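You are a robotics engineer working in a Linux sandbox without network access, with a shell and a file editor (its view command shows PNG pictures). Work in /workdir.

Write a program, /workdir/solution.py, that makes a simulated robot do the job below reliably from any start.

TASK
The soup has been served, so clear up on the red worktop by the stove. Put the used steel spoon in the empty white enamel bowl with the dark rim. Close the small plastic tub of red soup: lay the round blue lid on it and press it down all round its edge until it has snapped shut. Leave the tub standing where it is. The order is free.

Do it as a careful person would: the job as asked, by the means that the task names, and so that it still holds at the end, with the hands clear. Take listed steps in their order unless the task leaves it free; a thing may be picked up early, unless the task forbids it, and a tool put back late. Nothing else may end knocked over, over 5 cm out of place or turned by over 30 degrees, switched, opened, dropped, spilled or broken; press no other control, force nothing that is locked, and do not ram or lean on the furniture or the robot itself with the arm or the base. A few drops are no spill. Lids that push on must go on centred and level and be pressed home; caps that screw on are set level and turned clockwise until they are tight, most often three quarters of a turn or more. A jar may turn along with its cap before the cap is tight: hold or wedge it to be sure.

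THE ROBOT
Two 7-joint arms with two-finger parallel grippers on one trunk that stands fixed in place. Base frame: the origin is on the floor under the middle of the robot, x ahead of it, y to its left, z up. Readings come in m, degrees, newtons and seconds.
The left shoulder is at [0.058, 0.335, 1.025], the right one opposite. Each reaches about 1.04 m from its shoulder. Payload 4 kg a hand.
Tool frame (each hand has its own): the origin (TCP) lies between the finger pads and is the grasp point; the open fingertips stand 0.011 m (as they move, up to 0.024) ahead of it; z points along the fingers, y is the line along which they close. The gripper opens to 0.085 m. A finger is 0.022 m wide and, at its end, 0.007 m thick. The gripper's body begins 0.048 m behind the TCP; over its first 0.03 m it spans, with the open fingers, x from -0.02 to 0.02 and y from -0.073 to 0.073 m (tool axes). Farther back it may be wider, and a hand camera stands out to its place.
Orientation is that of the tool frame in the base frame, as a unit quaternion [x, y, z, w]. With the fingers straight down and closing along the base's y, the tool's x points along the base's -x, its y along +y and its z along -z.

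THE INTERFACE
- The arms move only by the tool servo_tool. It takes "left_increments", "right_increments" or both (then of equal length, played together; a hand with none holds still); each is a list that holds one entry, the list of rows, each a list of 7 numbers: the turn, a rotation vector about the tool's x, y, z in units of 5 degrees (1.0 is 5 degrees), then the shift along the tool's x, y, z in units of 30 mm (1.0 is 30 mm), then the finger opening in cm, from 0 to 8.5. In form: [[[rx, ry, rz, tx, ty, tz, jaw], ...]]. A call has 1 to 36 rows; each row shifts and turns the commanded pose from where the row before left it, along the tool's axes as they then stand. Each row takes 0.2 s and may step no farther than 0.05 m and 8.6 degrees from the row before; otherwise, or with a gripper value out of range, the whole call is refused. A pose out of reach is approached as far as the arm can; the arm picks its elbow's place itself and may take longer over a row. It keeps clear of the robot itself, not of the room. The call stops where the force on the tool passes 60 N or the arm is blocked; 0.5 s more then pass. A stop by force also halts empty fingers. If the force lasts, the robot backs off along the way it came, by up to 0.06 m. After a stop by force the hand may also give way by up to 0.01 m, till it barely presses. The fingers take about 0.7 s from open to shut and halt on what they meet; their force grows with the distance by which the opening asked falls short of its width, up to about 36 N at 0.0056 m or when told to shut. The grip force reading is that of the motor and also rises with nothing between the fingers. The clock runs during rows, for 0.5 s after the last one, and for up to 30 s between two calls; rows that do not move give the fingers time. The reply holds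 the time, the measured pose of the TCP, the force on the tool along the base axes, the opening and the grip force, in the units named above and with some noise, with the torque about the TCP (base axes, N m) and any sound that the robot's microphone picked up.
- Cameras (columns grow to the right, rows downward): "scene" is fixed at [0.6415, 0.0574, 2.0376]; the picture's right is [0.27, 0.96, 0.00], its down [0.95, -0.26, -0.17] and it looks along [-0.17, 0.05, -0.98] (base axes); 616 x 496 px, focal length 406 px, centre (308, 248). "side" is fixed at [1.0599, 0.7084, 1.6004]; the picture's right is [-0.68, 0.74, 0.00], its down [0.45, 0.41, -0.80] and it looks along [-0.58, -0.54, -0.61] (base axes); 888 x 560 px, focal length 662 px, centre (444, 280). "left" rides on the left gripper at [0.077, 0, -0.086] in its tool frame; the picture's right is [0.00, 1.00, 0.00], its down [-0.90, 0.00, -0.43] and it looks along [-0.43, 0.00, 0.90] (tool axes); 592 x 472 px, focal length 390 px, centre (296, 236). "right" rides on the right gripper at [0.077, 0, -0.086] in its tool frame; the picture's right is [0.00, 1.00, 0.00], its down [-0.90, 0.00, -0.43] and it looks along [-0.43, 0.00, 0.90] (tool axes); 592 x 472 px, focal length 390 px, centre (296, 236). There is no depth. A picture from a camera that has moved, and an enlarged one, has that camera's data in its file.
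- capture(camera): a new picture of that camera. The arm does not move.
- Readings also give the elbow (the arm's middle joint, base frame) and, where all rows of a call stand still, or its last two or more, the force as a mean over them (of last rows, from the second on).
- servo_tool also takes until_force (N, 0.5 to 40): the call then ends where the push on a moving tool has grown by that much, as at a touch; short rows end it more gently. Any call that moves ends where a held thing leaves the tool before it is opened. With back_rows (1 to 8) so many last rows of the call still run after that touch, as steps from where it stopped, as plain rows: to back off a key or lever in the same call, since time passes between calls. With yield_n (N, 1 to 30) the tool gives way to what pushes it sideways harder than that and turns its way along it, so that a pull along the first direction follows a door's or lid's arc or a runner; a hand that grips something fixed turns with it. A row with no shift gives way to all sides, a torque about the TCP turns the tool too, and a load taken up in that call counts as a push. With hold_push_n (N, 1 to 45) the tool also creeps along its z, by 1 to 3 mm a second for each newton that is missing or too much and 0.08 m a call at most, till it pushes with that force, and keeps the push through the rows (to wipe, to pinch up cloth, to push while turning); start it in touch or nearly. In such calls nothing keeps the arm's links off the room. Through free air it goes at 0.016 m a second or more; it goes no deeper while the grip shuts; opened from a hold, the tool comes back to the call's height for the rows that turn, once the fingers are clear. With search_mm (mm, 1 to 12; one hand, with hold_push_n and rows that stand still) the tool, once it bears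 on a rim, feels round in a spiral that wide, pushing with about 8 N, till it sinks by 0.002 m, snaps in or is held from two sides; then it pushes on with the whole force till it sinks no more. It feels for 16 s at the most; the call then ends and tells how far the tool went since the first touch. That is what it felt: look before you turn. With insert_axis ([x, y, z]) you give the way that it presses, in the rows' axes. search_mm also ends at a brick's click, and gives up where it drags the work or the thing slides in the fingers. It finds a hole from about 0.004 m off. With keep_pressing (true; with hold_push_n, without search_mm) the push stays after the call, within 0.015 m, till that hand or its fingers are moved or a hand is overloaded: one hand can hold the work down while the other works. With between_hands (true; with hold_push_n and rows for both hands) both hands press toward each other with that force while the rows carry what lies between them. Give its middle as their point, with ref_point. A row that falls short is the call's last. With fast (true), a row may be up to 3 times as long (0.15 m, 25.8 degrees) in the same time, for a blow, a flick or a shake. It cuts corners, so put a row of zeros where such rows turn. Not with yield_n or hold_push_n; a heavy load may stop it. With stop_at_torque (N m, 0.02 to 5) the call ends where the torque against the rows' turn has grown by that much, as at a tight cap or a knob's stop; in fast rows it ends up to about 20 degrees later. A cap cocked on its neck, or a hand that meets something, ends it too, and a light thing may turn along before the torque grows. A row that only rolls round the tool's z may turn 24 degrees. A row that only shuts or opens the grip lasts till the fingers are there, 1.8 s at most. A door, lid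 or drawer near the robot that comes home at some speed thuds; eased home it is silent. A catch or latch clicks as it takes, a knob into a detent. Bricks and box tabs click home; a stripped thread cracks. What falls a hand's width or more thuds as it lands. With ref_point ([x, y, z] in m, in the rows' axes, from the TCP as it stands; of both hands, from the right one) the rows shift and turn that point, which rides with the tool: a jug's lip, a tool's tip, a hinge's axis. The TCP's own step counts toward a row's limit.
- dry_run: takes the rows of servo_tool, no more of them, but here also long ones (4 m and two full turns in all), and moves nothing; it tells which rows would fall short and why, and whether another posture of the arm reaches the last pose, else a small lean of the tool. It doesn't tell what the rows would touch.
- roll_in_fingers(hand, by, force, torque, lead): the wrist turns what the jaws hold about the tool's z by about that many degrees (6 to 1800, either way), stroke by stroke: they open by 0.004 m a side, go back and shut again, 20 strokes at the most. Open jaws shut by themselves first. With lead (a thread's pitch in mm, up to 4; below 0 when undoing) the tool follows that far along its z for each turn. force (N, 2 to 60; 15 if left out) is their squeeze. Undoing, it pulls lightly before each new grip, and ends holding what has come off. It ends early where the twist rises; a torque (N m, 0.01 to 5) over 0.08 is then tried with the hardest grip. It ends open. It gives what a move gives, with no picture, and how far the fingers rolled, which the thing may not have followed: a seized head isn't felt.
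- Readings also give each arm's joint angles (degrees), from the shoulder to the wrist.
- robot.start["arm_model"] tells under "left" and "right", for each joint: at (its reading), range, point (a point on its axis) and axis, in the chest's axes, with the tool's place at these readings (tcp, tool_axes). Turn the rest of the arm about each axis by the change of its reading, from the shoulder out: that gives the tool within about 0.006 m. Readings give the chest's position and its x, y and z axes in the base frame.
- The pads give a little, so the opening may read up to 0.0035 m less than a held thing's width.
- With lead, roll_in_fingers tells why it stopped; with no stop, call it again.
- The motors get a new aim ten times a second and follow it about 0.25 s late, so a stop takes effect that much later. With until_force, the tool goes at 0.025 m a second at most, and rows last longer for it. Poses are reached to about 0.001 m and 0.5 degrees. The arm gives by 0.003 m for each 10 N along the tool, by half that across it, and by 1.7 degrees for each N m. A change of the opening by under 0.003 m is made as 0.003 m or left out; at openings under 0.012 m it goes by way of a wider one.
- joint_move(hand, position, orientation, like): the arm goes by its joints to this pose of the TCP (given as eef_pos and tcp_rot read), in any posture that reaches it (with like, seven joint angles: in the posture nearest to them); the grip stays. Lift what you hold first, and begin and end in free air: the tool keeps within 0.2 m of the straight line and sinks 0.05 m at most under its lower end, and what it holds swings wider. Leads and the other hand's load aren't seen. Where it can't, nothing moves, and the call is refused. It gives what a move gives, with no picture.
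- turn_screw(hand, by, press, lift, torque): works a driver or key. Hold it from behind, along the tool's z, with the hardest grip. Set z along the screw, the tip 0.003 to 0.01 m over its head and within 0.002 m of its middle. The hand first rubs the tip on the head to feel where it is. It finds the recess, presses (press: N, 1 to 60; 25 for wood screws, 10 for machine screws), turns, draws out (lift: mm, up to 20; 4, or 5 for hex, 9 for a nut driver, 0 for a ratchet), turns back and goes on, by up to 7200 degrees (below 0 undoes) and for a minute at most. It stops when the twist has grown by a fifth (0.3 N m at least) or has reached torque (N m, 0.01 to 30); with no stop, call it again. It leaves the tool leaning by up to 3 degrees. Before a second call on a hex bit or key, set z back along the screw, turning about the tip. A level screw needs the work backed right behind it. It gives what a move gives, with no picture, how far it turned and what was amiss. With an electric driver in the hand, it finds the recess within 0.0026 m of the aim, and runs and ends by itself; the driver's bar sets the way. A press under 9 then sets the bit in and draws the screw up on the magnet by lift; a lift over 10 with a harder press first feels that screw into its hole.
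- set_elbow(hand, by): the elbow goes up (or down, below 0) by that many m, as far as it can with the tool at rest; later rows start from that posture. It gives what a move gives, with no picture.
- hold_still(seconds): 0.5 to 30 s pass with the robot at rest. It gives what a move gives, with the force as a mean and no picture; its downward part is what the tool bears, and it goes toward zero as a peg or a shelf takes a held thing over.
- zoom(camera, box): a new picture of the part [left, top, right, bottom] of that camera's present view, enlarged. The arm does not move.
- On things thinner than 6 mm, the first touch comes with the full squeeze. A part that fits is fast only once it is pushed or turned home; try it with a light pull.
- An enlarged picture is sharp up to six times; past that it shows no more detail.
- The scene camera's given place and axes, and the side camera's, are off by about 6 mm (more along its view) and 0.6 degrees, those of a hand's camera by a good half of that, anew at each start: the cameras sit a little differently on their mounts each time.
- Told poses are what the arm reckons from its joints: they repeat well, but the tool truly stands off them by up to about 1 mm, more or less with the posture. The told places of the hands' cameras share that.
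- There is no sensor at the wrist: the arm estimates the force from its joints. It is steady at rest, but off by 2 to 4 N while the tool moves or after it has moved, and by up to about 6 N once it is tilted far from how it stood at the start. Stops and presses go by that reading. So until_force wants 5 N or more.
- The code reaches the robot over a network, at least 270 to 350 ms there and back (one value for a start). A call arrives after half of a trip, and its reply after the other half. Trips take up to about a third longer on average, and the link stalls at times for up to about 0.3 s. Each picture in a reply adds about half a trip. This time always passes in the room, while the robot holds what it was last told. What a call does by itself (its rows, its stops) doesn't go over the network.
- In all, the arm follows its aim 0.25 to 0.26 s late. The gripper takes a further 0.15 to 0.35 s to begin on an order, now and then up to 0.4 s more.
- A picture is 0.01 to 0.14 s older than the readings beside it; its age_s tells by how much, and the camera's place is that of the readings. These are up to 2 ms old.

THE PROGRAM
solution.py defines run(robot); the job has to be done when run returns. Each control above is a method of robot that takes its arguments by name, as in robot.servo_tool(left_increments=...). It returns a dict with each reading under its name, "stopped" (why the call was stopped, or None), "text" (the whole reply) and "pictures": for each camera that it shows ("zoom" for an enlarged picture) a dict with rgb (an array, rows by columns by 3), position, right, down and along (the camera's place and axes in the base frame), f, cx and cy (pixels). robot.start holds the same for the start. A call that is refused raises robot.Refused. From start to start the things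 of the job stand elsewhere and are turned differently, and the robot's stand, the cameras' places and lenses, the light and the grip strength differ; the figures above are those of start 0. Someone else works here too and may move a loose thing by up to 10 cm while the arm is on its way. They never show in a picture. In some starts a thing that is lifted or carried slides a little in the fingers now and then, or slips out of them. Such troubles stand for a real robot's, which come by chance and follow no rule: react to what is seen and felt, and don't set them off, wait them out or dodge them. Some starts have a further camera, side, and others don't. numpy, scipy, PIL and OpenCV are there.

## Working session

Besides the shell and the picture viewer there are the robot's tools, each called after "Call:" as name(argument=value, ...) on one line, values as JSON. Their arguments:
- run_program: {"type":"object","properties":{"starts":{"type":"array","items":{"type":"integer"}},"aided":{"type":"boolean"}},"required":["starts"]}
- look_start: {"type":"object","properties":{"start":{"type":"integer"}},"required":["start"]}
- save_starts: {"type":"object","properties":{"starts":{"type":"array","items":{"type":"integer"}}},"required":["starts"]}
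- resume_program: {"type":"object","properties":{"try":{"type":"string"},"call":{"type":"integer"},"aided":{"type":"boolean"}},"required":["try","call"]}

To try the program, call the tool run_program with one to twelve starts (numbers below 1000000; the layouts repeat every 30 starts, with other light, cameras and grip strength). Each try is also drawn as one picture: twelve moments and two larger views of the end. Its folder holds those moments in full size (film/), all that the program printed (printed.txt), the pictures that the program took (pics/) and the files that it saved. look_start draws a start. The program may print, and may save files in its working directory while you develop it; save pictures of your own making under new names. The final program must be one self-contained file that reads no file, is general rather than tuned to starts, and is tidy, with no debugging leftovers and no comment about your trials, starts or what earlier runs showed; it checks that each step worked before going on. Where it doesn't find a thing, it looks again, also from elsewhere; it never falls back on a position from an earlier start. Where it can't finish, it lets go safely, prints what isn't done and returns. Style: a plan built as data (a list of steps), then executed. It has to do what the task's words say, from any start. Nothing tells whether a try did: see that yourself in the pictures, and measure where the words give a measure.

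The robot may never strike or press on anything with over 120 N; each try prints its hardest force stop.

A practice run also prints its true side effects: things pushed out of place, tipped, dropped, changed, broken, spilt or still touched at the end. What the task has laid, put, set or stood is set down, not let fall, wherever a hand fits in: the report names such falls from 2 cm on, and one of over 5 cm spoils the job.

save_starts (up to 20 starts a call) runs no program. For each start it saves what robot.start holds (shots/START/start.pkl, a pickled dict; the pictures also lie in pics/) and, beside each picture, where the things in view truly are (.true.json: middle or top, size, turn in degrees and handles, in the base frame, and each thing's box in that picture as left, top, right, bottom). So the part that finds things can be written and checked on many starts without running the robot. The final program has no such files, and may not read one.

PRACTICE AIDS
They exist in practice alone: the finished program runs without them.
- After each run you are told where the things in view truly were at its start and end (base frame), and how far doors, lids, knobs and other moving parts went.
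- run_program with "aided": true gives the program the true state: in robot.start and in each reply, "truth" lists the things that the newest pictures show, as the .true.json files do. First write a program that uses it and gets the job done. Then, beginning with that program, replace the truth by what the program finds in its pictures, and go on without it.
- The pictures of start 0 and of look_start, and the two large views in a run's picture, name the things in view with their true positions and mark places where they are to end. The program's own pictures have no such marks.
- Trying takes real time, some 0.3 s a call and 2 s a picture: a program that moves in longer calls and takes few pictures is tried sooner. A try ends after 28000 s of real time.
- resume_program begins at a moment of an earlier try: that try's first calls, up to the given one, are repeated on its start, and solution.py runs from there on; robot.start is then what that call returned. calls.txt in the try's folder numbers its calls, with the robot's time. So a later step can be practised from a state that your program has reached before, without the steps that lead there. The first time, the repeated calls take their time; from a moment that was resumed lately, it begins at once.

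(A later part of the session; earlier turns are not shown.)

```bash
cd /workdir && cat parts/i_*
```

```text
# ---------------------------------------------------------------- the lid

PUSH_GAP, PINCH_GAP = 0.045, 0.035
LID_INSIDE = 0.024  # how far inside the free edge the lid's middle is left for taking it
PINCH_DEPTH = 0.015  # how far the fingertips reach in over its rim
CARRY_Z = 1.06  # high enough for the lid to clear the tub even if it sags in the fingers


def pushing_pose(lid, way, axes, gap, low):
    """Poses at which the fingers, reaching down to `low`, just touch a lid from behind so as to push it `way`."""
    half = gap / 2
    points = grid((-0.011, 0, 0.011), (-half - 0.007, -half, half, half + 0.007), tip_reach(gap) - np.arange(0, 0.03, 0.001))
    points = points @ np.swapaxes(axes, -1, -2)
    height = low - points[..., 2].min(-1)
    touches = points[..., 2] + height[..., None] <= lid[..., 2:]
    across = np.cross(UP, way)
    middle = (turned(points, across) * touches).sum(-1, keepdims=True) / touches.sum(-1, keepdims=True)
    chord = np.sqrt(np.maximum(LID_R ** 2 - (turned(points, across) - middle) ** 2, 0))
    behind = np.where(touches, chord + turned(points, way), 0).max(-1, keepdims=True)
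    return at_height(lid - behind * way - middle * across, height), axes


def edge_on(tip, azimuth, tilt=90):
    """The pose of a hand on its side, with the middle between its shut fingertips at `tip`."""
    axes = tool_axes(azimuth, tilt + 0 * azimuth, 90)
    return tip - tip_reach(0) * axes[..., 2], axes


def look_at_lid(job, most=0.008):
    """The lid on the worktop as seen from close by, and the worktop's edge with it; both have to be about where they were."""
    scene, view = job.scene, job.arm.look()
    lid, support = fit_round(view, view.blue, LID, scene.lid, 60, most)
    print('    lid', lid, support)
    if support < 0.2 or apart(lid, scene.lid) > most:
        raise Trouble('the lid is no longer where it was')
    top, support = fit_worktop(view, scene.top, 0.008)
    if support > 0.3 and abs(top.local(lid) - scene.top.local(lid))[1] < 0.006:
        scene.top = top
    scene.lid = lid


def slide_lid(job):
    """Push the lid with two fingers to the free edge, or, where the tub is in the way, first to the front."""
    scene, top, room, arm = job.scene, job.scene.top, job.scene.room('lid'), job.take('right')
    goals = np.r_[grid(np.arange(0.05, 0.33, 0.01), [LID_INSIDE]), grid((0.07, 0.11), (0.08, 0.14, 0.2))]
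    which, tilt, roll = grid(np.arange(len(goals)), (20, 30, 8, -15), (180, 0)).T
    u, v = goals[which].T
    goal, low = top.point(u, v, TOP_Z + LID_H), TOP_Z + 0.003
    lid = at_height(scene.lid, TOP_Z + LID_H)
    way = unit(goal - lid)
    axes = tool_axes(bearing(-way), tilt, roll)
    start, end = (pushing_pose(centre, way, axes, PUSH_GAP, low) for centre in (lid - 0.012 * way, goal))
    stops = approach_stops(arm.chain, top, start) + [start, end, shifted(end, 0.03 * UP - 0.008 * way)]
    path = lid + np.linspace(0, 1, 20)[:, None, None] * (goal - lid)
    free = (apart(goal, scene.tub) > 0.125) & (apart(goal, lid) > np.where(v > LID_INSIDE, 0.03, 0.004))
    free &= scene.can_slide(path, LID_R, 'lid')
    cost = (20 * apart(goal, lid) + np.abs(tilt - 20) / 20 + 0.3 * (roll == 0) + 6 * (v > LID_INSIDE)
            + 60 * np.maximum(0.15 - apart(goal, scene.tub), 0) + 60 * np.maximum(0.07 - u, 0))
    best, posture = arm.plan(room, stops, PUSH_GAP, np.where(free, cost, np.inf))
    stops, way, axes = pick(stops, best), way[best], axes[best]
    arm.set_jaws(PUSH_GAP)
    arm.swing(stops[0], posture, room)
    arm.move(stops[1])
    look_at_lid(job)
    goal = scene.top.point(*top.local(goal[best]))
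    start, end = (pushing_pose(centre, way, axes, PUSH_GAP, low) for centre in (scene.lid - 0.012 * way, goal))
    arm.move(shifted(start, 0.025 * UP), pace=0.015)
    if not shows_lid(arm.look(), scene.lid):
        raise Trouble('the lid is no longer where it was')
    if arm.feel(start, 6, pace=0.003) or arm.feel(end, 10, pace=0.005):
        raise Trouble('the fingers met something while pushing the lid')
    arm.move(shifted(end, -0.008 * way), pace=0.004)
    arm.move(shifted(end, 0.03 * UP - 0.008 * way), arm.chain.drawn_in(shifted(end, 0.1 * UP), 0.71), pace=0.015)
    scene.lid = goal
    look_at_lid(job, 0.02)
    arm.withdraw(top)


def pinch_stops(lid, azimuth):
    """From where the hand looks at the lid, down beside the worktop, and in over the lid's rim."""
    pinch = edge_on(lid - (LID_R - PINCH_DEPTH) * heading(azimuth) - LID_H / 2 * UP, azimuth)
    return [shifted(pinch, 0.085 * UP - 0.05 * heading(azimuth)), shifted(pinch, -0.035 * heading(azimuth)), pinch]


def lift_stops(pinch, inward):
    """Off the worktop and, as soon as the lower finger allows, in over it."""
    rise = CARRY_Z - TOP_Z - LID_H / 2
    return [shifted(pinch, 0.02 * UP), shifted(pinch, 0.04 * UP + 0.5 * inward), shifted(pinch, 0.075 * UP + inward), shifted(pinch, rise * UP + inward)]


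def laying_stops(tub, azimuth):
    """High and low over the tub; the lid on its rim and the lower finger just outside it; that finger lowered; drawn
    back; and pushing the lid on, while rising with its near edge."""
    stops = ((LID_R + 0.01, CARRY_Z, 92), (LID_R + 0.01, TUB_Z + 0.035, 92), (LID_R, TUB_Z + 0.007, 92),
             (LID_R, TUB_Z - 0.003, 87), (LID_R + 0.027, TUB_Z - 0.003, 87), (LID_R - 0.002, TUB_Z + 0.003, 87))
    return [edge_on(at_height(tub - radius * heading(azimuth), z + 0 * azimuth), azimuth, tilt) for radius, z, tilt in stops]


def plan_lid(job):
    """The azimuths at which the hand takes the lid and lays it on, how far inward it lifts it, and the first stop and posture."""
    scene, arm = job.scene, job.arms['right']
    take, lay, inward = grid(np.arange(-20, 46, 5), np.arange(-20, 46, 5), (0.05, 0.025, 0)).T
    cost = (np.abs(take - 10) + np.abs(lay - 10) + np.abs(take - lay)) / 30 - 40 * inward
    take, lay, inward = take + scene.top.azimuth + 90, lay + scene.top.azimuth + 90, np.outer(inward, scene.top.v)
    free = (apart(scene.lid + inward, scene.tub) > 0.122) & (scene.bowl is None or apart(scene.lid + inward, scene.bowl) > 0.145)
    stops = pinch_stops(scene.lid, take)
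    stops = [entry_above(arm.chain, scene.top, stops[0]), *stops]
    room = scene.room('lid', 'tub')
    free &= room.is_clear(carried(hand_balls(PINCH_GAP) + [0, 0, 0, 0.002], stops[-1]))
    stops += lift_stops(stops[-1], inward) + laying_stops(scene.tub, lay)
    best, posture = arm.plan(room, stops, 0.026, np.where(free, cost, np.inf))
    return take[best], lay[best], inward[best], pick(stops, best)[0], posture


def bring_lid_to_edge(job):
    scene = job.scene
    if scene.lid is None or scene.tub is None:
        raise Trouble('the lid or the tub is not to be seen')
    for _ in range(3):
        if scene.top.local(scene.lid)[1] < LID_INSIDE + 0.008 and apart(scene.lid, scene.tub) > 0.122:
            job.way = plan_lid(job)
            return
        slide_lid(job)
    raise Trouble('the lid does not get to the edge')


def pick_up_lid(job):
    scene, arm, (azimuth, _, inward, entry, posture) = job.scene, job.take('right'), job.way
    arm.swing(entry, posture, scene.room())
    arm.set_jaws(PINCH_GAP)
    arm.move(pinch_stops(scene.lid, azimuth)[0])
    look_at_lid(job)
    _, level, pinch = pinch_stops(scene.lid, azimuth)
    arm.settle(level, pace=0.015)
    if arm.feel(shifted(pinch, arm.aim[0] - level[0]), 6, pace=0.004):
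        raise Trouble('the fingers met something on the way to the lid')
    arm.set_jaws(0.0)
    if abs(arm.gap - LID_H) > 0.002:
        arm.set_jaws(PINCH_GAP)
        raise Trouble('the fingers missed the lid')
    for stop in lift_stops(pinch, inward):
        arm.move(stop, pace=0.012)
    lid_in_hand(arm, arm.look())


def lid_in_hand(arm, view):
    """Where the lid is in the fingers; it has to be about level."""
    lid, normal, support = fit_tilted_lid(view, arm.pose[0] + arm.pose[1][:, 2] * (tip_reach(0) + LID_R - PINCH_DEPTH) + 0.003 * UP)
    if not arm.holds or support < 0.55 or normal[2] < np.cos(np.radians(12)):
        raise Trouble('the lid has slipped in the fingers')
    return lid


def lay_lid(job):
    """Lay the lid on the rim, short of the middle by the finger under it, and push it on till it drops into place."""
    scene, arm, azimuth = job.scene, job.arm, job.way[1]
    for stop in laying_stops(scene.tub, azimuth)[:2]:
        arm.move(stop, pace=0.015, swing=4)
        view = arm.look()
        lid = lid_in_hand(arm, view)
        tub, support = fit_round(view, view.pale, TUB, scene.tub, 50, 0.01)
        print('LAY', lid, tub, support, (lid - arm.pose[0]) @ arm.pose[1])
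        if support < 0.3 or apart(tub, scene.tub) > 0.01:
            raise Trouble('the tub is no longer where it was')
    across = heading(azimuth + 90)
    stops = laying_stops(tub - across * ((lid - arm.pose[0]) @ across), azimuth)[2:]
    above = shifted(stops[0], 0.02 * UP)
    arm.settle(above)
    down, lowered, back, pushed = (shifted(stop, arm.aim[0] - above[0]) for stop in stops)
    arm.feel(down, 6)
    arm.set_jaws(0.014)
    arm.move(lowered, pace=0.002, swing=1)
    arm.set_jaws(0.026)
    arm.move(back, pace=0.004)
    arm.set_jaws(0.0)
    arm.look()
    arm.move(pushed, pace=0.0015)
    arm.look()
    arm.withdraw(scene.top)


def look_at_cover(job):
    """The lid on the tub as seen from close by; it has to be about where it was."""
    lid, _, support = fit_tilted_lid(job.arm.look(), job.scene.lid)
    if support < 0.3 or apart(lid, job.scene.lid) > 0.008:
        raise Trouble('the tub is no longer where it was')
    return lid


def centre_lid(job):
    """Push a lid that lies askew on the rim into place, from the side on which it hangs over and rising with its edge."""
    scene, arm = job.scene, job.take('right')
    offset = at_height(scene.tub - scene.lid, 0)
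    way = unit(offset - 0.05 * at_height(scene.lid_up, 0))
    azimuth, tilt, roll = grid(np.arange(-45, 76, 15), (10, 25, 40), (180, 120, 240)).T
    axes = tool_axes(azimuth, tilt, roll)
    start = pushing_pose(at_height(scene.lid - 0.008 * way, TUB_Z + 0.002), way, axes, 0.0, TUB_Z - 0.009 - 0.022 * np.sin(np.radians(tilt)))
    push = offset + 0.009 * way + 0.006 * UP
    stops = approach_stops(arm.chain, scene.top, start) + [start, shifted(start, push), shifted(start, push - 0.006 * way + 0.03 * UP)]
    best, posture = arm.plan(scene.room('lid', 'tub'), stops, 0.0, tilt / 20 + 4 * np.abs(axes[..., 1] @ way) + (roll != 180))
    entry, hover, *stops = pick(stops, best)
    arm.set_jaws(0.0)
    arm.swing(entry, posture, scene.room())
    arm.move(hover)
    correction = at_height(look_at_cover(job) - scene.lid, 0)
    above, _, start, end, clear = (shifted(stop, correction) for stop in stops)
    arm.settle(above)
    if arm.feel(start, 6, pace=0.003):
        raise Trouble('the fingers met something beside the lid')
    arm.look()
    arm.move(end, pace=0.0015)
    arm.look()
    arm.move(shifted(end, -0.006 * way), clear, pace=0.004)
    arm.look()
    arm.move(hover, entry)
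    job.resists = False


def edge_points(lid):
    """Where to press round the lid's edge: just inside the tub's foot, so that the tub cannot tip."""
    return lid + 0.044 * heading(np.arange(0, 360, 45))


def snap_lid(job):
    """Press on two opposite sides of the edge at once, so that the lid goes on level."""
    scene, arm = job.scene, job.take('right')
    lid = at_height(scene.lid, TUB_Z + 0.005)
    azimuth, tilt = grid(np.arange(-45, 76, 15), (15, 25, 35, 45, 55)).T
    axes = tool_axes(azimuth, tilt, 180)
    stops = approach_stops(arm.chain, scene.top, fingertip_pose(lid, axes, OPEN))
    stops += [fingertip_pose(point + z * UP, axes) for point in edge_points(lid) for z in (0.015, -0.005)]
    best, posture = arm.plan(scene.room('lid', 'tub'), stops, 0.0, np.abs(tilt - 25) / 15 + np.abs(azimuth - 15) / 60)
    job.way = entry, hover = pick(stops[:2], best)
    arm.set_jaws(OPEN)
    arm.swing(entry, posture, scene.room())
    arm.move(hover)
    scene.lid = at_height(look_at_cover(job), lid[2])
    press = fingertip_pose(scene.lid, axes[best], OPEN)
    arm.move(shifted(press, 0.015 * UP))
    arm.feel(shifted(press, -0.04 * UP), 32)
    arm.move(shifted(press, 0.02 * UP), pace=0.005)
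    job.resists = 'snap' not in arm.heard
    if job.resists:
        raise Trouble('the lid did not snap shut')


def press_round_edge(job):
    arm, lid, axes = job.arm, job.scene.lid, job.arm.aim[1]
    arm.move(fingertip_pose(lid + 0.02 * UP, axes))
    arm.set_jaws(0.0)
    for point in edge_points(lid):
        press = fingertip_pose(point, axes)
        arm.move(shifted(press, 0.008 * UP), pace=0.015)
        if not arm.feel(shifted(press, -0.03 * UP), 12, pace=0.003):
            raise Trouble('the lid is not under the fingertips')
        arm.move(shifted(press, 0.008 * UP), pace=0.006)
    job.shut = True
    arm.move(fingertip_pose(lid + 0.03 * UP, axes), *job.way[::-1])
```

```bash
cd /workdir && ./build.sh xdev.py && cat show.sh t_sim_hooks.py t_sim.py par.sh xres.py
```

```text
#!/bin/bash
# show.sh rundir [pattern]
cut -c1-420 $1/log.txt | sed -e 's/np.float64//g; s/array//g; s/stopped in row \([0-9]*\) ([a-z]* hand): /STOP\1 /; s/the force on the tool changed by as much.*/force/; s/servo_tool/sv/' | grep -E "${2:-.}"
NOTES = []
Arm.look = lambda self: None
locate_worktop = lambda job: W.top
def survey(job):
    job.scene.top = W.top
    look_from(job, *VANTAGES[0]); job.scene = copy.deepcopy(W)
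look_at_spoon = lambda job: job.scene.spoon
def look_at_lid(job, most=0): W.lid = job.scene.lid
TOUCH = {}
def touch_down(arm, pose, press):
    arm.move(pose); TOUCH['pose'] = pose
_withdraw = Arm.withdraw
def withdraw(self, top): TOUCH['end'] = self.aim; _withdraw(self, top)
Arm.withdraw = withdraw
def after(name):
    def deco(g):
        f = globals()[name]
        def h(job, *a): return g(f, job, *a)
        globals()[name] = h
        for goal in PLAN: goal.steps[:] = [h if s is f else s for s in goal.steps]
    return deco
@after('drag_spoon')
def _(f, job):
    f(job); held = held_as(TOUCH['pose'], W.spoon); p, R = TOUCH['end']
    W.spoon = Spoon(at_height(p + R @ held[0], TOP_Z), float(bearing((R @ held[1])[:, 0]))); NOTES.append('drag' + job.arm.side[0])
@after('pick_up_spoon')
def _(f, job):
    ROBOT.width = handle_width(job.way[2]); f(job)
@after('set_spoon_in_bowl')
def _(f, job):
    held = held_as(TOUCH['pose'], W.spoon); f(job); ROBOT.width = 0; p, R = TOUCH['end']; A = R @ held[1]
    W.spoon, W.handle = None, p + R @ held[0] - 0.083 * A[:, 0]; NOTES.append('%s slope %.0f' % (job.arm.side[0], -np.degrees(np.arcsin(A[2, 0]))))
@after('slide_lid')
def _(f, job): f(job); NOTES.append('slide(%.2f %.2f)' % tuple(W.top.local(W.lid)[:2]))
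@after('pick_up_lid')
def _(f, job): ROBOT.width = 0.0097; f(job)
@after('lay_lid')
def _(f, job):
    global fit_tilted_lid, fit_round, find_tub_under
    fit_tilted_lid = lambda view, guess, *a, **k: (guess, UP, 1); fit_round = lambda view, image, shape, guess, *a: (guess, 1); find_tub_under = lambda *a: W.tub
    View0 = type('V', (), dict(pale=0)); Arm.look = lambda self: View0
    ROBOT.width = 0; f(job); W.lid = W.tub + 0.005 * UP; ROBOT.snap = True
"""Planning-only simulation: kinematic robot, true scene instead of vision."""
import sys, time, pickle, copy, io, contextlib
exec(''.join(open(f).read() for f in sorted(__import__('glob').glob('parts/*.py'))))
import dev
np.set_printoptions(suppress=True, precision=3, linewidth=200)
L = pickle.load(open('tmp/layouts.pkl', 'rb'))
calibrate = lambda *a: None
class Fake:
    class Refused(Exception): pass
    def __init__(s, n):
        s.start = dev.start(n); s.r = {k: v for k, v in s.start.items() if k.startswith(('left_', 'right_'))}
        s.ch = {h: Chain(s.start['arm_model'][h], np.array(s.start['chest position']), np.array(s.start['chest axes'])) for h in ('left', 'right')}
        s.aim = {h: (np.array(s.r[h + '_eef_pos']), Rotation.from_quat(s.r[h + '_tcp_rot']).as_matrix()) for h in s.ch}
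        s.width = 0; s.n = 0; s.jm = 0
    def reply(s, h, q, pose):
        s.n += 1; s.aim[h] = pose
        s.r.update({h + '_joint angles': q, h + '_eef_pos': pose[0], h + '_tcp_rot': Rotation.from_matrix(pose[1]).as_quat()})
        return dict(s.r, stopped=None, text='heard: snap' if s.snap else '')
    snap = False
    def servo_tool(s, left_increments=None, right_increments=None, **o):
        h = 'left' if left_increments else 'right'; p, R = s.aim[h]; q = np.array(s.r[h + '_joint angles'])
        for row in (left_increments or right_increments)[0]:
            if o.get('until_force', 0) >= 12 and (p + 0.02 * R[:, 2])[2] < 0.98: s.r[h + '_finger_gap'] = row[6] / 100; return dict(s.reply(h, q, (p, R)), stopped='as much as was asked')
            assert np.linalg.norm(row[:3]) * 5 <= 8.6 and np.linalg.norm(row[3:6]) * 0.03 <= 0.05 and 0 <= row[6] <= 8.5, row
            p = p + R @ np.array(row[3:6]) * 0.03; R = R @ Rotation.from_rotvec(np.radians(5 * np.array(row[:3]))).as_matrix()
            qq, ok = s.ch[h].solve(q[None], (p[None], R[None]), 4); q = qq[0]
            rng = s.ch[h].range
            if not ok[0] or (q < rng[:, 0]).any() or (q > rng[:, 1]).any(): print('!! unreachable', h, p, q, ok)
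            room = Room(W.top, [], None, 0.45)
            if p[2] > 0.95 and not room.is_clear(s.ch[h].balls(q[None], row[6] / 100) - [0, 0, 0, 0.005])[0]: print('!! collision', h, p, q)
        s.r[h + '_finger_gap'] = max(row[6] / 100, s.width)
        return s.reply(h, q, (p, R))
    def joint_move(s, hand, position, like, orientation):
        pose = np.array(position), Rotation.from_quat(orientation).as_matrix(); s.jm += 1
        q = s.ch[hand].solve(np.array([like]), (pose[0][None], pose[1][None]), 5)[0][0]
        return s.reply(hand, q, pose)
    def capture(s, **k): return None
exec(open('t_sim_hooks.py').read())
def displace(W, name, rng):
    for _ in range(1000):
        d = rng.uniform(0.04, 0.1) * heading(rng.uniform(0, 360))
        sp = Spoon(W.spoon.centre + d * (name == 'spoon'), W.spoon.azimuth + (name == 'spoon') * rng.uniform(-25, 25))
        P = {k: getattr(W, k) + d * (name == k) for k in ('lid', 'tub', 'bowl')}; Rr = dict(lid=0.058, tub=0.055, bowl=0.076)
        pts = sp.point(np.linspace(-0.09, 0.09, 10)); l = W.top.local(pts)
        ok = l[:, :2].min() > 0.01 and l[:, 1].max() < 0.39 and l[:, 0].max() < 0.42
        for k in P:
            l = W.top.local(P[k]); ok &= apart(pts, P[k]).min() > Rr[k] + 0.022
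            if k == name: ok &= l[:2].min() > Rr[k] * 0.8 and l[1] < 0.41 - Rr[k] and l[0] < 0.45 - Rr[k]
            for j in P: ok &= j == k or apart(P[j], P[k]) > Rr[j] + Rr[k] + 0.01
        if ok:
            W.spoon = sp
            for k in P: setattr(W, k, P[k])
            return
def one(n, moved, seed):
    global W, ROBOT
    l = L[n]; W = Scene(Worktop(l['corner'], -45.), l['bowl'], l['tub'], l['lid'], Spoon(*l['spoon']))
    if moved != 'none': displace(W, moved, np.random.default_rng(seed * 100 + n))
    if ONLY == 'lid': W.spoon, W.handle = None, W.bowl + [0.08, -0.07, 0.03]
    desc = 'spoon %s %s lid %s tub %s bowl %s' % (W.spoon and W.top.local(W.spoon.centre)[:2], W.spoon and round(W.spoon.azimuth), *(W.top.local(x)[:2] for x in (W.lid, W.tub, W.bowl)))
    ROBOT = Fake(n); out = io.StringIO(); t = time.time(); NOTES.clear()
    with contextlib.redirect_stdout(out): run(ROBOT)
    lines = [x for x in out.getvalue().splitlines() if not x.startswith(('Now', 'Done', '  ', 'LAY', 'SEAT'))]
    print(n, moved, seed, '%.0fs' % (time.time() - t), 'jm', ROBOT.jm, *NOTES, ('\n   ' + desc + '\n   ' + '\n   '.join(list(dict.fromkeys(x[:110] for x in lines))[:5])) if lines else '', flush=True)
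if __name__ == '__main__':
    ONLY, moved, seed = sys.argv[1], sys.argv[2], int(sys.argv[3])
    if ONLY == 'spoon': del PLAN[1:]
    for n in (list(map(int, sys.argv[4:])) or range(30)): one(n, moved, seed)
#!/bin/bash
export OMP_NUM_THREADS=1 OPENBLAS_NUM_THREADS=1
(python3 t_why.py $1 $2 $3 $(seq 0 2 29) > tmp/a.txt 2>&1 & python3 t_why.py $1 $2 $3 $(seq 1 2 29) > tmp/b.txt 2>&1; wait); cat tmp/a.txt tmp/b.txt | grep -v "NOT DONE" | awk '/!!/{if(++n>1)next} !/!!/{n=0} {print}' | cut -c1-330

import pickle
def resumed(robot, s, side, jaw, **scene):
    robot = Spy(robot)
    now = robot.start; robot.start = pickle.load(open(f'/workdir/shots/{s}/start.pkl', 'rb'))
    job = Job(robot)
    if 'left_eef_pos' not in now: now = robot.hold_still(seconds=0.5)
    for arm in job.arms.values():
        arm.reply = now; arm.aim = arm.pose
    job.arm = job.arms[side]; job.arm.jaw = jaw
    job.scene = Scene(**scene)
    return job
VERBOSE = True
```

Call:
run_program(starts=[3,4,21,7], aided=true)

```text
start 3: the program ran to its end; ended at 322 s after 136 calls; force stops 0; side effects: none; picture: runs/037_start3/film.png
truly, at the start (base frame, m): spoon middle [0.603, 0.026, 0.914], turned 38.0 degrees; enamel bowl middle [0.841, -0.03, 0.953], turned 46.0 degrees; soup tub middle [0.757, -0.193, 0.945], turned 17.0 degrees; soup tub lid middle [0.636, -0.099, 0.915], turned -135.0 degrees
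truly, at the end (base frame, m): spoon middle [0.876, -0.063, 0.975], turned 135.0 degrees; enamel bowl middle [0.841, -0.03, 0.953], turned 46.0 degrees; soup tub middle [0.758, -0.192, 0.945], turned 17.0 degrees
truly, parts that move: stove-side top drawer slides from 0 (shut) to 410 (open) mm: 0 at the start, 0 to 0 on the way, 0 at the end; stove-side second drawer slides from 0 (shut) to 410 (open) mm: 0 at the start, 0 to 0 on the way, 0 at the end; front right burner knob turns from 0 (shut) to 170 (open) degrees: 0 at the start, 0 to 0 on the way, 0 at the end
Now: put the spoon in the bowl.
Now: lay the lid on the tub.
That did not work: the lid has slipped in the fingers.
Now: lay the lid on the tub.
Now: press the lid shut all round.
Done: put the spoon in the bowl.
Done: lay the lid on the tub.
Done: centre the lid.
Done: press the lid shut all round.

start 4: the program ran to its end; ended at 267 s after 116 calls; force stops 0; side effects: none; picture: runs/037_start4/film.png
truly, at the start (base frame, m): spoon middle [0.667, 0.145, 0.914], turned -80.0 degrees; enamel bowl middle [0.809, 0.016, 0.953], turned -45.0 degrees; soup tub middle [0.638, -0.147, 0.945], turned 50.0 degrees; soup tub lid middle [0.549, -0.011, 0.915], turned -135.0 degrees
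truly, at the end (base frame, m): spoon middle [0.826, 0.043, 0.966], turned -114.0 degrees; enamel bowl middle [0.809, 0.016, 0.953], turned -45.0 degrees; soup tub middle [0.641, -0.146, 0.945], turned 51.0 degrees
truly, parts that move: stove-side top drawer slides from 0 (shut) to 410 (open) mm: 0 at the start, 0 to 0 on the way, 0 at the end; stove-side second drawer slides from 0 (shut) to 410 (open) mm: 0 at the start, 0 to 0 on the way, 0 at the end
Now: put the spoon in the bowl.
Now: lay the lid on the tub.
Now: press the lid shut all round.
Done: put the spoon in the bowl.
Done: lay the lid on the tub.
Done: centre the lid.
Done: press the lid shut all round.

start 21: the program ran to its end; ended at 444 s after 177 calls; force stops 0; side effects: none; picture: runs/037_start21/film.png
truly, at the start (base frame, m): spoon middle [0.725, 0.058, 0.914], turned 8.0 degrees; enamel bowl middle [0.896, -0.026, 0.953], turned -135.0 degrees; soup tub middle [0.769, -0.141, 0.945], turned -127.0 degrees; soup tub lid middle [0.624, -0.086, 0.915], turned -135.0 degrees
truly, at the end (base frame, m): spoon middle [0.898, 0.005, 0.966], turned -86.0 degrees; enamel bowl middle [0.896, -0.026, 0.953], turned -135.0 degrees; soup tub middle [0.773, -0.139, 0.945], turned -128.0 degrees; soup tub lid middle [0.773, -0.139, 0.978], turned -135.0 degrees
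truly, parts that move: stove-side top drawer slides from 0 (shut) to 410 (open) mm: 0 at the start, 0 to 0 on the way, 0 at the end; front right burner knob turns from 0 (shut) to 170 (open) degrees: 0 at the start, 0 to 0 on the way, 0 at the end; stove-side second drawer slides from 0 (shut) to 410 (open) mm: 0 at the start, 0 to 0 on the way, 0 at the end; back right burner knob turns from 0 (shut) to 170 (open) degrees: 0 at the start, 0 to 0 on the way, 0 at the end
Now: put the spoon in the bowl.
That did not work: the right hand stopped: stopped in row 6 (right hand): the held thing left the tool; the commanded pose is now the measured one.
Now: put the spoon in the bowl.
Now: lay the lid on the tub.
Now: press the lid shut all round.
That did not work: the lid did not snap shut.
Now: centre the lid.
That did not work: the tub is no longer where it was.
Now: centre the lid.
That did not work: the tub is no longer where it was.
Now: centre the lid.
That did not work: the tub is no longer where it was.
Now: press the lid shut all round.
Done: put the spoon in the bowl.
Done: lay the lid on the tub.
Done: centre the lid.
Done: press the lid shut all round.

start 7: the program ran to its end; ended at 361 s after 152 calls; force stops 0; side effects: none; picture: runs/037_start7/film.png
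truly, at the start (base frame, m): spoon middle [0.685, 0.094, 0.914], turned 57.0 degrees; enamel bowl middle [0.9, -0.06, 0.953], turned 46.0 degrees; soup tub middle [0.745, -0.235, 0.945], turned -77.0 degrees; soup tub lid middle [0.628, -0.09, 0.915], turned -135.0 degrees
truly, at the end (base frame, m): spoon middle [0.874, -0.04, 0.967], turned -29.0 degrees; enamel bowl middle [0.9, -0.06, 0.953], turned 46.0 degrees; soup tub middle [0.75, -0.234, 0.945], turned -77.0 degrees
truly, parts that move: stove-side top drawer slides from 0 (shut) to 410 (open) mm: 0 at the start, 0 to 0 on the way, 0 at the end; front right burner knob turns from 0 (shut) to 170 (open) degrees: 0 at the start, 0 to 0 on the way, 0 at the end; stove-side second drawer slides from 0 (shut) to 410 (open) mm: 0 at the start, 0 to 0 on the way, 0 at the end; back right burner knob turns from 0 (shut) to 170 (open) degrees: 0 at the start, 0 to 0 on the way, 0 at the end
Now: put the spoon in the bowl.
That did not work: the spoon is no longer where it was.
Now: put the spoon in the bowl.
Now: lay the lid on the tub.
That did not work: the lid has slipped in the fingers.
Now: lay the lid on the tub.
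Now: press the lid shut all round.
Done: put the spoon in the bowl.
Done: lay the lid on the tub.
Done: centre the lid.
Done: press the lid shut all round.
```

```bash
cd /workdir && ./show.sh runs/037_start21 | awk '/Now: lay the lid/{f=1} f' | cut -c1-260 | tail -n +30 | head -150
```

```text
  #69 sv r t=174 [0.5166, -0.2122, 0.9146] F [-1.7, 0.4, 0.4] gap 0.0348 [ -20   62    7  130 -100   99  -80]
  #70 sv r t=175 [0.5157, -0.2137, 0.915] F [-0.2, 0.8, -0.6] gap 0.0348 [ -20   62    8  130 -100   99  -80]
  #71 sv r t=177 [0.5359, -0.1844, 0.915] F [-2.3, 0.1, 0.1] gap 0.0348 [ -16   62    4  128 -106   96  -82]
  #72 sv r t=179 [0.5359, -0.1846, 0.9155] F [-2.2, -0.7, 0.9] gap 0.0095 [ -17   62    4  128 -106   97  -82]
  #73 sv r t=180 [0.5361, -0.1833, 0.9343] F [-2.3, -2.3, 0.9] gap 0.0095 [ -16   58    4  129 -106   96  -84]
  #74 sv r t=182 [0.554, -0.1663, 0.9546] F [-1.4, -1.5, -0.6] gap 0.0095 [ -13   54    4  128 -110   94  -88]
  #75 sv r t=183 [0.5721, -0.1484, 0.9895] F [-1.9, -0.8, 0.0] gap 0.0095 [ -11   48    2  127 -113   89  -95]
  #76 sv r t=186 [0.5718, -0.1487, 1.0602] F [-1.3, 0.4, -0.6] gap 0.0095 [ -11   37    1  127 -112   84 -106]
  #77 capture right spoon [0.898, 0.005, 0.966] y-86.0 t39 [0.905, 1.026]; bowl [0.896, -0.026, 0.953] y-135.0 t0 [0.91, 0.995]; tub [0.769, -0.141, 0.945] y-127.0 t0 [0.91, 0.98]; lid [0.608, -0.095, 1.05] y-133.0 t10 [1.034, 1.067]
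    fit_tilted_lid -> ([ 0.6104 -0.0908  1.0624], [-0.0222  0.1323  0.991 ], 0.595)
  #78 sv r t=189 [0.7156, -0.2198, 1.0591] F [-1.8, 1.5, -0.2] gap 0.0095 [ -15   48    3   96 -107   83 -125]
  #79 capture right spoon [0.898, 0.005, 0.966] y-86.0 t39 [0.905, 1.026]; bowl [0.896, -0.026, 0.953] y-135.0 t0 [0.91, 0.995]; tub [0.769, -0.141, 0.945] y-127.0 t0 [0.91, 0.98]; lid [0.752, -0.166, 1.051] y-133.0 t8 [1.037, 1.066]
    fit_tilted_lid -> ([ 0.7524 -0.1656  1.0578], [0.0689 0.1225 0.9901], 0.639)
LAY [ 0.7524 -0.1656  1.0578] [ 0.7703 -0.1416  0.98  ] 0.7393483709273183 [ 0.001  -0.0034  0.0654]
  #80 sv r t=192 [0.7153, -0.2198, 1.0136] F [-1.7, 0.6, -0.1] gap 0.0095 [ -15   54    3   96 -108   85 -120]
  #81 capture right spoon [0.898, 0.005, 0.966] y-86.0 t39 [0.905, 1.026]; bowl [0.896, -0.026, 0.953] y-135.0 t0 [0.91, 0.995]; tub [0.769, -0.141, 0.945] y-127.0 t0 [0.91, 0.98]; lid [0.751, -0.166, 1.006] y-133.0 t8 [0.991, 1.021]
    fit_tilted_lid -> ([ 0.7526 -0.1653  1.0127], [0.0682 0.1236 0.99  ], 0.589)
LAY [ 0.7526 -0.1653  1.0127] [ 0.7688 -0.1424  0.98  ] 0.7894736842105263 [ 0.0007 -0.003   0.0659]
  #82 sv r t=193 [0.7224, -0.2096, 1.0059] F [-0.9, 0.7, -0.9] gap 0.0095 [ -14   55    3   95 -109   84 -119]
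  #83 sv r t=194 [0.7224, -0.2099, 1.0062] F [-0.9, 0.5, -1.0] gap 0.0095 [ -14   55    3   95 -109   84 -119]
  #84 sv r t=197 [0.7218, -0.211, 0.9869] F [-1.1, 0.6, 1.5] gap 0.0095 [ -14   57    3   95 -109   84 -117]
  #85 sv r t=199 [0.7217, -0.2109, 0.9866] F [-1.4, 0.5, 0.2] gap 0.0135 [ -14   57    2   95 -109   84 -117]
  #86 sv r t=201 [0.7223, -0.2104, 0.9784] F [-2.0, 0.4, -0.9] gap 0.0135 [ -13   55    4   95 -108   81 -120]
  #87 sv r t=202 [0.7224, -0.2107, 0.9785] F [-1.4, 0.0, -0.4] gap 0.0255 [ -13   55    4   95 -107   80 -120]
  #88 sv r t=205 [0.7067, -0.2325, 0.9784] F [-2.1, 1.1, 0.3] gap 0.0255 [ -15   54    5   97 -105   82 -119]
  #89 sv r t=206 [0.7067, -0.2328, 0.9789] F [-1.5, -0.3, 0.4] gap 0.0 [ -15   54    5   97 -105   82 -119]
  #90 capture right spoon [0.898, 0.005, 0.966] y-86.0 t39 [0.905, 1.026]; bowl [0.896, -0.026, 0.953] y-135.0 t0 [0.91, 0.995]; tub [0.769, -0.141, 0.945] y-127.0 t0 [0.91, 0.98]; lid [0.758, -0.156, 0.983] y-133.0 t8 [0.969, 0.996]
  #91 sv r t=212 [0.7226, -0.2098, 0.9854] F [-2.8, -1.5, 1.3] gap 0.0 [ -12   54    5   95 -108   81 -121]
  #92 capture right spoon [0.898, 0.005, 0.966] y-86.0 t39 [0.905, 1.026]; bowl [0.896, -0.026, 0.953] y-135.0 t0 [0.91, 0.995]; tub [0.77, -0.141, 0.945] y-127.0 t0 [0.91, 0.98]; lid [0.769, -0.144, 0.988] y-134.0 t11 [0.971, 1.005]
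  #93 sv r t=214 [0.7055, -0.234, 0.9866] F [-0.9, -0.9, -0.3] gap 0.0 [ -15   53    6   97 -105   83 -120]
  #94 sv r t=216 [0.7055, -0.2337, 1.1609] F [-1.1, 0.1, 0.2] gap 0.0 [ -14   35    7   92 -100   78 -143]
  #95 joint_move r t=226 [0.3003, -0.4805, 1.2003] F [0.7, -0.5, 0.1] gap 0.0 [ 13 -22  34  95   5  85  22]
  #96 joint_move l t=229 [0.5929, 0.1047, 1.2948] F [1.6, 0.9, -0.1] gap 0.0853 [ -3  12 -19  63 -18  67  32]
  #97 capture left spoon [0.898, 0.005, 0.966] y-86.0 t39 [0.905, 1.026]; bowl [0.896, -0.026, 0.953] y-135.0 t0 [0.91, 0.995]; tub [0.77, -0.141, 0.945] y-127.0 t0 [0.91, 0.98]; lid [0.769, -0.144, 0.982] y-134.0 t4 [0.971, 0.993]
    fit_worktop -> (Worktop(corner=([ 0.4632, -0.0547,  0.91  ]), azimuth=(-45.159361595823945)), 0.990)
    find_bowl -> [ 0.8987 -0.0301  0.994 ]
    fit_spoon -> (Spoon(centre=([ 0.9126, -0.2684,  0.91  ]), azimuth=(239.390169095461)), 0.286)
    handle score 1.0
    find_handle -> [0.895  0.0753 1.0166]
    fit_tilted_lid -> ([ 0.7675 -0.1467  0.9893], [ 0.0066 -0.076   0.9971], 1.000)
    find_lid -> ([ 0.7675 -0.1467  0.9893], [ 0.0066 -0.076   0.9971])
    find_tub_under -> [ 0.7683 -0.1439  0.98  ]
Now: press the lid shut all round.
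  #98 joint_move l t=234 [0.2997, 0.4804, 1.2002] F [2.0, -0.7, 0.7] gap 0.0853 [-46 -15   2  94 -15  87  47]
  #99 sv r t=237 [0.3003, -0.4804, 1.2002] F [0.7, -1.5, -0.2] gap 0.0853 [ 13 -22  34  95   5  85  22]
  #100 joint_move r t=241 [0.519, -0.3181, 1.227] F [2.1, -1.3, -1.3] gap 0.0853 [ 24   2  11  79  18  75 -12]
  #101 joint_move r t=244 [0.6236, -0.0351, 1.16] F [0.1, -1.5, -0.6] gap 0.0853 [ 31  25 -11  64  29  66 -46]
  #102 sv r t=246 [0.7695, -0.1469, 1.0977] F [0.7, -0.7, -0.9] gap 0.0853 [ 14  37 -11  55  22  57 -28]
  #103 capture right spoon [0.898, 0.005, 0.966] y-86.0 t39 [0.905, 1.026]; bowl [0.896, -0.026, 0.953] y-135.0 t0 [0.91, 0.995]; tub [0.77, -0.141, 0.945] y-127.0 t0 [0.91, 0.98]; lid [0.769, -0.144, 0.982] y-134.0 t4 [0.971, 0.993]
    fit_tilted_lid -> ([ 0.7683 -0.145   0.9867], [ 0.0004 -0.0681  0.9977], 1.000)
  #104 sv r t=248 [0.7709, -0.1447, 1.0135] F [0.5, -1.3, 0.5] gap 0.0853 [ 15  39  -8  67  25  43 -34]
  #105 sv r t=254 [0.7739, -0.1406, 1.0018] F [-0.2, -2.1, 3.1] gap 0.086 [ 14  39  -8  71  25  36 -35] STOP26 force
  #106 sv r t=256 [0.7736, -0.1406, 1.0154] F [0.7, 0.0, -0.8] gap 0.0853 [ 14  38  -8  70  24  39 -34]
That did not work: the lid did not snap shut.
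  #107 sv r t=258 [0.755, -0.1415, 1.0397] F [0.2, -1.6, -1.1] gap 0.0853 [ 15  35  -9  71  24  40 -34]
  #108 sv r t=260 [0.6243, -0.0353, 1.1559] F [-0.6, -0.8, -2.8] gap 0.0853 [ 32  23  -7  70  28  59 -47]
  #109 joint_move r t=264 [0.2999, -0.4793, 1.2002] F [-0.1, -1.2, -0.5] gap 0.0853 [ 30 -28  38  95  14  87   9]
  #110 joint_move l t=267 [0.5868, 0.1036, 1.2941] F [0.2, 1.7, 1.3] gap 0.0853 [ -2  12 -18  64 -19  67  32]
  #111 capture left spoon [0.898, 0.005, 0.966] y-86.0 t39 [0.905, 1.026]; bowl [0.896, -0.026, 0.953] y-135.0 t0 [0.91, 0.995]; tub [0.77, -0.141, 0.945] y-127.0 t0 [0.91, 0.98]; lid [0.771, -0.143, 0.982] y-134.0 t4 [0.972, 0.992]
    fit_worktop -> (Worktop(corner=([ 0.4628, -0.0546,  0.91  ]), azimuth=(-45.135980933527335)), 0.980)
    find_bowl -> [ 0.8984 -0.0299  0.994 ]
    fit_spoon -> (Spoon(centre=([ 0.9157, -0.2541,  0.91  ]), azimuth=(233.52952838371007)), 0.321)
    handle score 0.9979834
    find_handle -> [0.8948 0.0755 1.0166]
    fit_tilted_lid -> ([ 0.7692 -0.1454  0.9889], [ 0.0088 -0.0699  0.9975], 1.000)
    find_lid -> ([ 0.7692 -0.1454  0.9889], [ 0.0088 -0.0699  0.9975])
    find_tub_under -> [ 0.7684 -0.1436  0.98  ]
Now: centre the lid.
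  #112 joint_move l t=272 [0.2995, 0.4797, 1.2001] F [1.4, 0.6, 1.5] gap 0.0853 [-47 -15   1  94 -14  87  47]
  #113 sv r t=275 [0.3001, -0.48, 1.2001] F [0.2, 0.4, -0.6] gap 0.0 [ 31 -28  39  95  14  87  10]
  #114 joint_move r t=283 [0.5829, -0.0759, 1.1603] F [1.5, -2.2, -1.4] gap 0.0 [  54   26   15   66   32   77 -134]
  #115 sv r t=286 [0.7823, -0.2226, 1.0829] F [1.0, -2.2, -0.8] gap 0.0 [  27   41   14   54   22   60 -115]
  #116 capture right spoon [0.898, 0.005, 0.966] y-86.0 t39 [0.905, 1.026]; bowl [0.896, -0.026, 0.953] y-135.0 t0 [0.91, 0.995]; tub [0.77, -0.141, 0.945] y-127.0 t0 [0.91, 0.98]; lid [0.771, -0.143, 0.982] y-134.0 t4 [0.972, 0.992]
    fit_tilted_lid -> ([ 0.7692 -0.1454  0.9889], [0. 0. 1.], 0.000)
That did not work: the tub is no longer where it was.
  #117 sv r t=288 [0.7647, -0.2128, 1.1057] F [2.3, -0.6, -2.9] gap 0.0 [  28   38   15   54   23   62 -115]
  #118 sv r t=291 [0.5869, -0.0722, 1.1599] F [0.5, -1.9, -0.1] gap 0.0 [  55   27   17   65   31   76 -134]
  #119 joint_move r t=298 [0.3004, -0.4804, 1.2001] F [0.7, -1.1, 0.1] gap 0.0 [ 67 -44  35  95  36 102 -22]
  #120 joint_move l t=301 [0.5864, 0.1045, 1.2948] F [0.8, 1.2, 2.1] gap 0.0853 [ -3  12 -19  64 -19  67  32]
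  #121 capture left spoon [0.898, 0.005, 0.966] y-86.0 t39 [0.905, 1.026]; bowl [0.896, -0.026, 0.953] y-135.0 t0 [0.91, 0.995]; tub [0.77, -0.141, 0.945] y-127.0 t0 [0.91, 0.98]; lid [0.771, -0.143, 0.982] y-134.0 t4 [0.972, 0.992]
    fit_worktop -> (Worktop(corner=([ 0.4629, -0.0546,  0.91  ]), azimuth=(-45.1256970340536)), 0.990)
    find_bowl -> [ 0.8982 -0.0298  0.994 ]
    fit_spoon -> (Spoon(centre=([ 0.9161, -0.2545,  0.91  ]), azimuth=(233.97066966445448)), 0.321)
    handle score 1.0
    find_handle -> [0.8945 0.0757 1.0166]
    fit_tilted_lid -> ([ 0.7692 -0.1454  0.9889], [ 0.0066 -0.0703  0.9975], 1.000)
    find_lid -> ([ 0.7692 -0.1454  0.9889], [ 0.0066 -0.0703  0.9975])
    find_tub_under -> [ 0.7685 -0.1436  0.98  ]
Now: centre the lid.
  #122 joint_move l t=306 [0.2999, 0.4799, 1.2001] F [1.5, 0.5, 1.6] gap 0.0853 [-46 -15   2  94 -15  87  47]
  #123 joint_move r t=314 [0.5836, -0.0756, 1.1599] F [1.7, -1.0, -0.8] gap 0.0 [  54   26   17   65   31   77 -134]
  #124 sv r t=317 [0.7792, -0.2232, 1.083] F [0.0, -0.7, -0.9] gap 0.0 [  27   40   14   55   23   60 -115]
  #125 capture right spoon [0.898, 0.005, 0.966] y-86.0 t39 [0.905, 1.026]; bowl [0.896, -0.026, 0.953] y-135.0 t0 [0.91, 0.995]; tub [0.77, -0.141, 0.945] y-127.0 t0 [0.91, 0.98]; lid [0.771, -0.143, 0.982] y-134.0 t4 [0.972, 0.992]
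    fit_tilted_lid -> ([ 0.7692 -0.1454  0.9889], [0. 0. 1.], 0.000)
That did not work: the tub is no longer where it was.
  #126 sv r t=319 [0.7618, -0.2133, 1.1056] F [1.6, -2.2, -1.3] gap 0.0 [  28   38   14   55   23   62 -116]
  #127 sv r t=322 [0.5863, -0.0723, 1.1596] F [0.7, -1.4, -2.3] gap 0.0 [  54   27   16   64   31   77 -134]
  #128 joint_move r t=329 [0.2998, -0.4799, 1.1994] F [-0.9, 0.0, 0.2] gap 0.0 [ 68 -44  35  95  37 102 -23]
  #129 joint_move l t=332 [0.5868, 0.1041, 1.2944] F [0.6, 1.8, 0.6] gap 0.0853 [ -3  12 -19  64 -18  66  32]
  #130 capture left spoon [0.898, 0.005, 0.966] y-86.0 t39 [0.905, 1.026]; bowl [0.896, -0.026, 0.953] y-135.0 t0 [0.91, 0.995]; tub [0.77, -0.141, 0.945] y-127.0 t0 [0.91, 0.98]; lid [0.771, -0.143, 0.982] y-134.0 t4 [0.972, 0.992]
    fit_worktop -> (Worktop(corner=([ 0.4633, -0.055 ,  0.91  ]), azimuth=(-45.14796653901004)), 0.990)
    find_bowl -> [ 0.8987 -0.0303  0.994 ]
    fit_spoon -> (Spoon(centre=([ 0.9139, -0.2627,  0.91  ]), azimuth=(236.71170137407094)), 0.250)
    handle score 1.0
    find_handle -> [0.895  0.0751 1.0166]
    fit_tilted_lid -> ([ 0.7697 -0.1459  0.9887], [ 0.0049 -0.0681  0.9977], 1.000)
    find_lid -> ([ 0.7697 -0.1459  0.9887], [ 0.0049 -0.0681  0.9977])
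    find_tub_under -> [ 0.7689 -0.1441  0.98  ]
Now: centre the lid.
  #131 joint_move l t=337 [0.2995, 0.4801, 1.2008] F [1.4, 0.8, 1.6] gap 0.0853 [-46 -15   2  94 -14  87  47]
  #132 joint_move r t=345 [0.5837, -0.076, 1.1597] F [1.3, -2.6, -1.5] gap 0.0 [  55   26   17   65   31   76 -134]
  #133 sv r t=347 [0.7805, -0.2234, 1.0829] F [1.8, -1.1, -2.1] gap 0.0 [  27   40   14   55   23   59 -115]
  #134 capture right spoon [0.898, 0.005, 0.966] y-86.0 t39 [0.905, 1.026]; bowl [0.896, -0.026, 0.953] y-135.0 t0 [0.91, 0.995]; tub [0.77, -0.141, 0.945] y-127.0 t0 [0.91, 0.98]; lid [0.771, -0.143, 0.982] y-134.0 t4 [0.972, 0.992]
    fit_tilted_lid -> ([ 0.7697 -0.1459  0.9887], [0. 0. 1.], 0.000)
That did not work: the tub is no longer where it was.
  #135 sv r t=350 [0.7634, -0.2136, 1.1059] F [1.1, -0.8, -0.9] gap 0.0 [  29   38   15   55   23   62 -115]
  #136 sv r t=352 [0.5873, -0.0727, 1.1604] F [2.1, -2.7, -2.2] gap 0.0 [  55   27   17   64   31   77 -134]
  #137 joint_move r t=359 [0.2999, -0.4803, 1.1996] F [0.8, -0.3, -1.4] gap 0.0 [ 68 -44  35  95  37 103 -22]
  #138 joint_move l t=362 [0.5868, 0.104, 1.2946] F [1.7, 0.6, -0.2] gap 0.0853 [ -2  12 -18  64 -18  67  32]
  #139 capture left spoon [0.898, 0.005, 0.966] y-86.0 t39 [0.905, 1.026]; bowl [0.896, -0.026, 0.953] y-135.0 t0 [0.91, 0.995]; tub [0.77, -0.141, 0.945] y-127.0 t0 [0.91, 0.98]; lid [0.771, -0.143, 0.982] y-134.0 t4 [0.972, 0.992]
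    fit_worktop -> (Worktop(corner=([ 0.4632, -0.055 ,  0.91  ]), azimuth=(-45.167924620444346)), 0.981)
    find_bowl -> [ 0.8986 -0.0302  0.994 ]
    fit_spoon -> (Spoon(centre=([ 0.9166, -0.2554,  0.91  ]), azimuth=(234.95715031446034)), 0.321)
    handle score 0.9709192
    find_handle -> [0.895  0.0752 1.0166]
    fit_tilted_lid -> ([ 0.7697 -0.1459  0.989 ], [ 0.0083 -0.0687  0.9976], 1.000)
    find_lid -> ([ 0.7697 -0.1459  0.989 ], [ 0.0083 -0.0687  0.9976])
    find_tub_under -> [ 0.7689 -0.144   0.98  ]
Now: press the lid shut all round.
  #140 joint_move l t=367 [0.2997, 0.4803, 1.2001] F [1.9, -0.9, 0.6] gap 0.0853 [-46 -15   2  94 -14  87  47]
  #141 sv r t=370 [0.3, -0.4802, 1.1998] F [-0.2, 0.0, -0.9] gap 0.0853 [ 68 -44  35  95  37 103 -22]
  #142 joint_move r t=374 [0.6245, -0.0359, 1.1593] F [0.5, -0.1, -2.4] gap 0.0853 [ 31  25 -10  65  28  65 -46]
  #143 sv r t=377 [0.7712, -0.1461, 1.0976] F [0.8, -0.6, -0.3] gap 0.0853 [ 14  37 -11  55  22  56 -28]
  #144 capture right spoon [0.898, 0.005, 0.966] y-86.0 t39 [0.905, 1.026]; bowl [0.896, -0.026, 0.953] y-135.0 t0 [0.91, 0.995]; tub [0.77, -0.141, 0.945] y-127.0 t0 [0.91, 0.98]; lid [0.771, -0.143, 0.982] y-134.0 t4 [0.972, 0.992]
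    fit_tilted_lid -> ([ 0.7701 -0.1442  0.9868], [-0.0029 -0.0763  0.9971], 1.000)
  #145 sv r t=379 [0.7727, -0.1444, 1.0143] F [0.1, -1.8, 0.0] gap 0.0853 [ 14  39 -10  67  26  43 -34]
  #146 sv r t=385 [0.7736, -0.1436, 0.999] F [-2.3, -2.2, 2.1] gap 0.0853 [ 15  39  -7  71  27  38 -37] heard: snap STOP26 force
  #147 sv r t=386 [0.773, -0.1435, 1.0168] F [0.1, -2.2, -0.8] gap 0.0853 [ 15  38  -8  69  26  40 -35]
  #148 sv r t=388 [0.7648, -0.1437, 1.0271] F [-0.3, -1.1, -1.9] gap 0.0853 [ 15  37  -8  70  26  41 -35]
  #149 sv r t=390 [0.765, -0.1439, 1.0275] F [-0.6, -1.0, -1.3] gap 0.0 [ 15  37  -8  70  26  41 -35]
  #150 sv r t=392 [0.8093, -0.1445, 1.0171] F [-0.1, -1.8, -1.3] gap 0.0 [ 14  43  -9  59  25  44 -32]
  #151 sv r t=394 [0.8104, -0.1434, 1.0094] F [-0.6, -2.9, 0.2] gap 0.0 [ 14  44  -8  61  25  42 -32] STOP8 force
  #152 sv r t=395 [0.8096, -0.1444, 1.0165] F [1.0, -0.8, -0.7] gap 0.0 [ 14  43  -9  59  25  44 -32]
  #153 sv r t=397 [0.7967, -0.1124, 1.017] F [0.2, -2.7, -1.8] gap 0.0 [ 18  43  -7  60  26  45 -35]
  #154 sv r t=400 [0.7973, -0.1121, 1.0092] F [-0.3, -2.4, 1.8] gap 0.0 [ 18  43  -6  61  26  43 -36] STOP8 force
  #155 sv r t=401 [0.7964, -0.1128, 1.0167] F [-0.5, -2.9, -1.2] gap 0.0 [ 18  43  -7  60  25  45 -35]
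  #156 sv r t=402 [0.7653, -0.0999, 1.016] F [0.6, -1.4, -1.6] gap 0.0 [ 21  40  -5  67  27  42 -39]
  #157 sv r t=405 [0.7659, -0.0989, 1.0095] F [0.7, -3.3, -0.2] gap 0.0 [ 21  40  -5  68  27  41 -40] STOP7 force
  #158 sv r t=406 [0.7655, -0.0998, 1.0168] F [-0.6, -1.2, -3.6] gap 0.0 [ 21  39  -5  67  26  42 -39]
  #159 sv r t=407 [0.7344, -0.1127, 1.0163] F [0.2, -1.9, -2.8] gap 0.0 [ 22  35  -4  76  27  38 -41]
```

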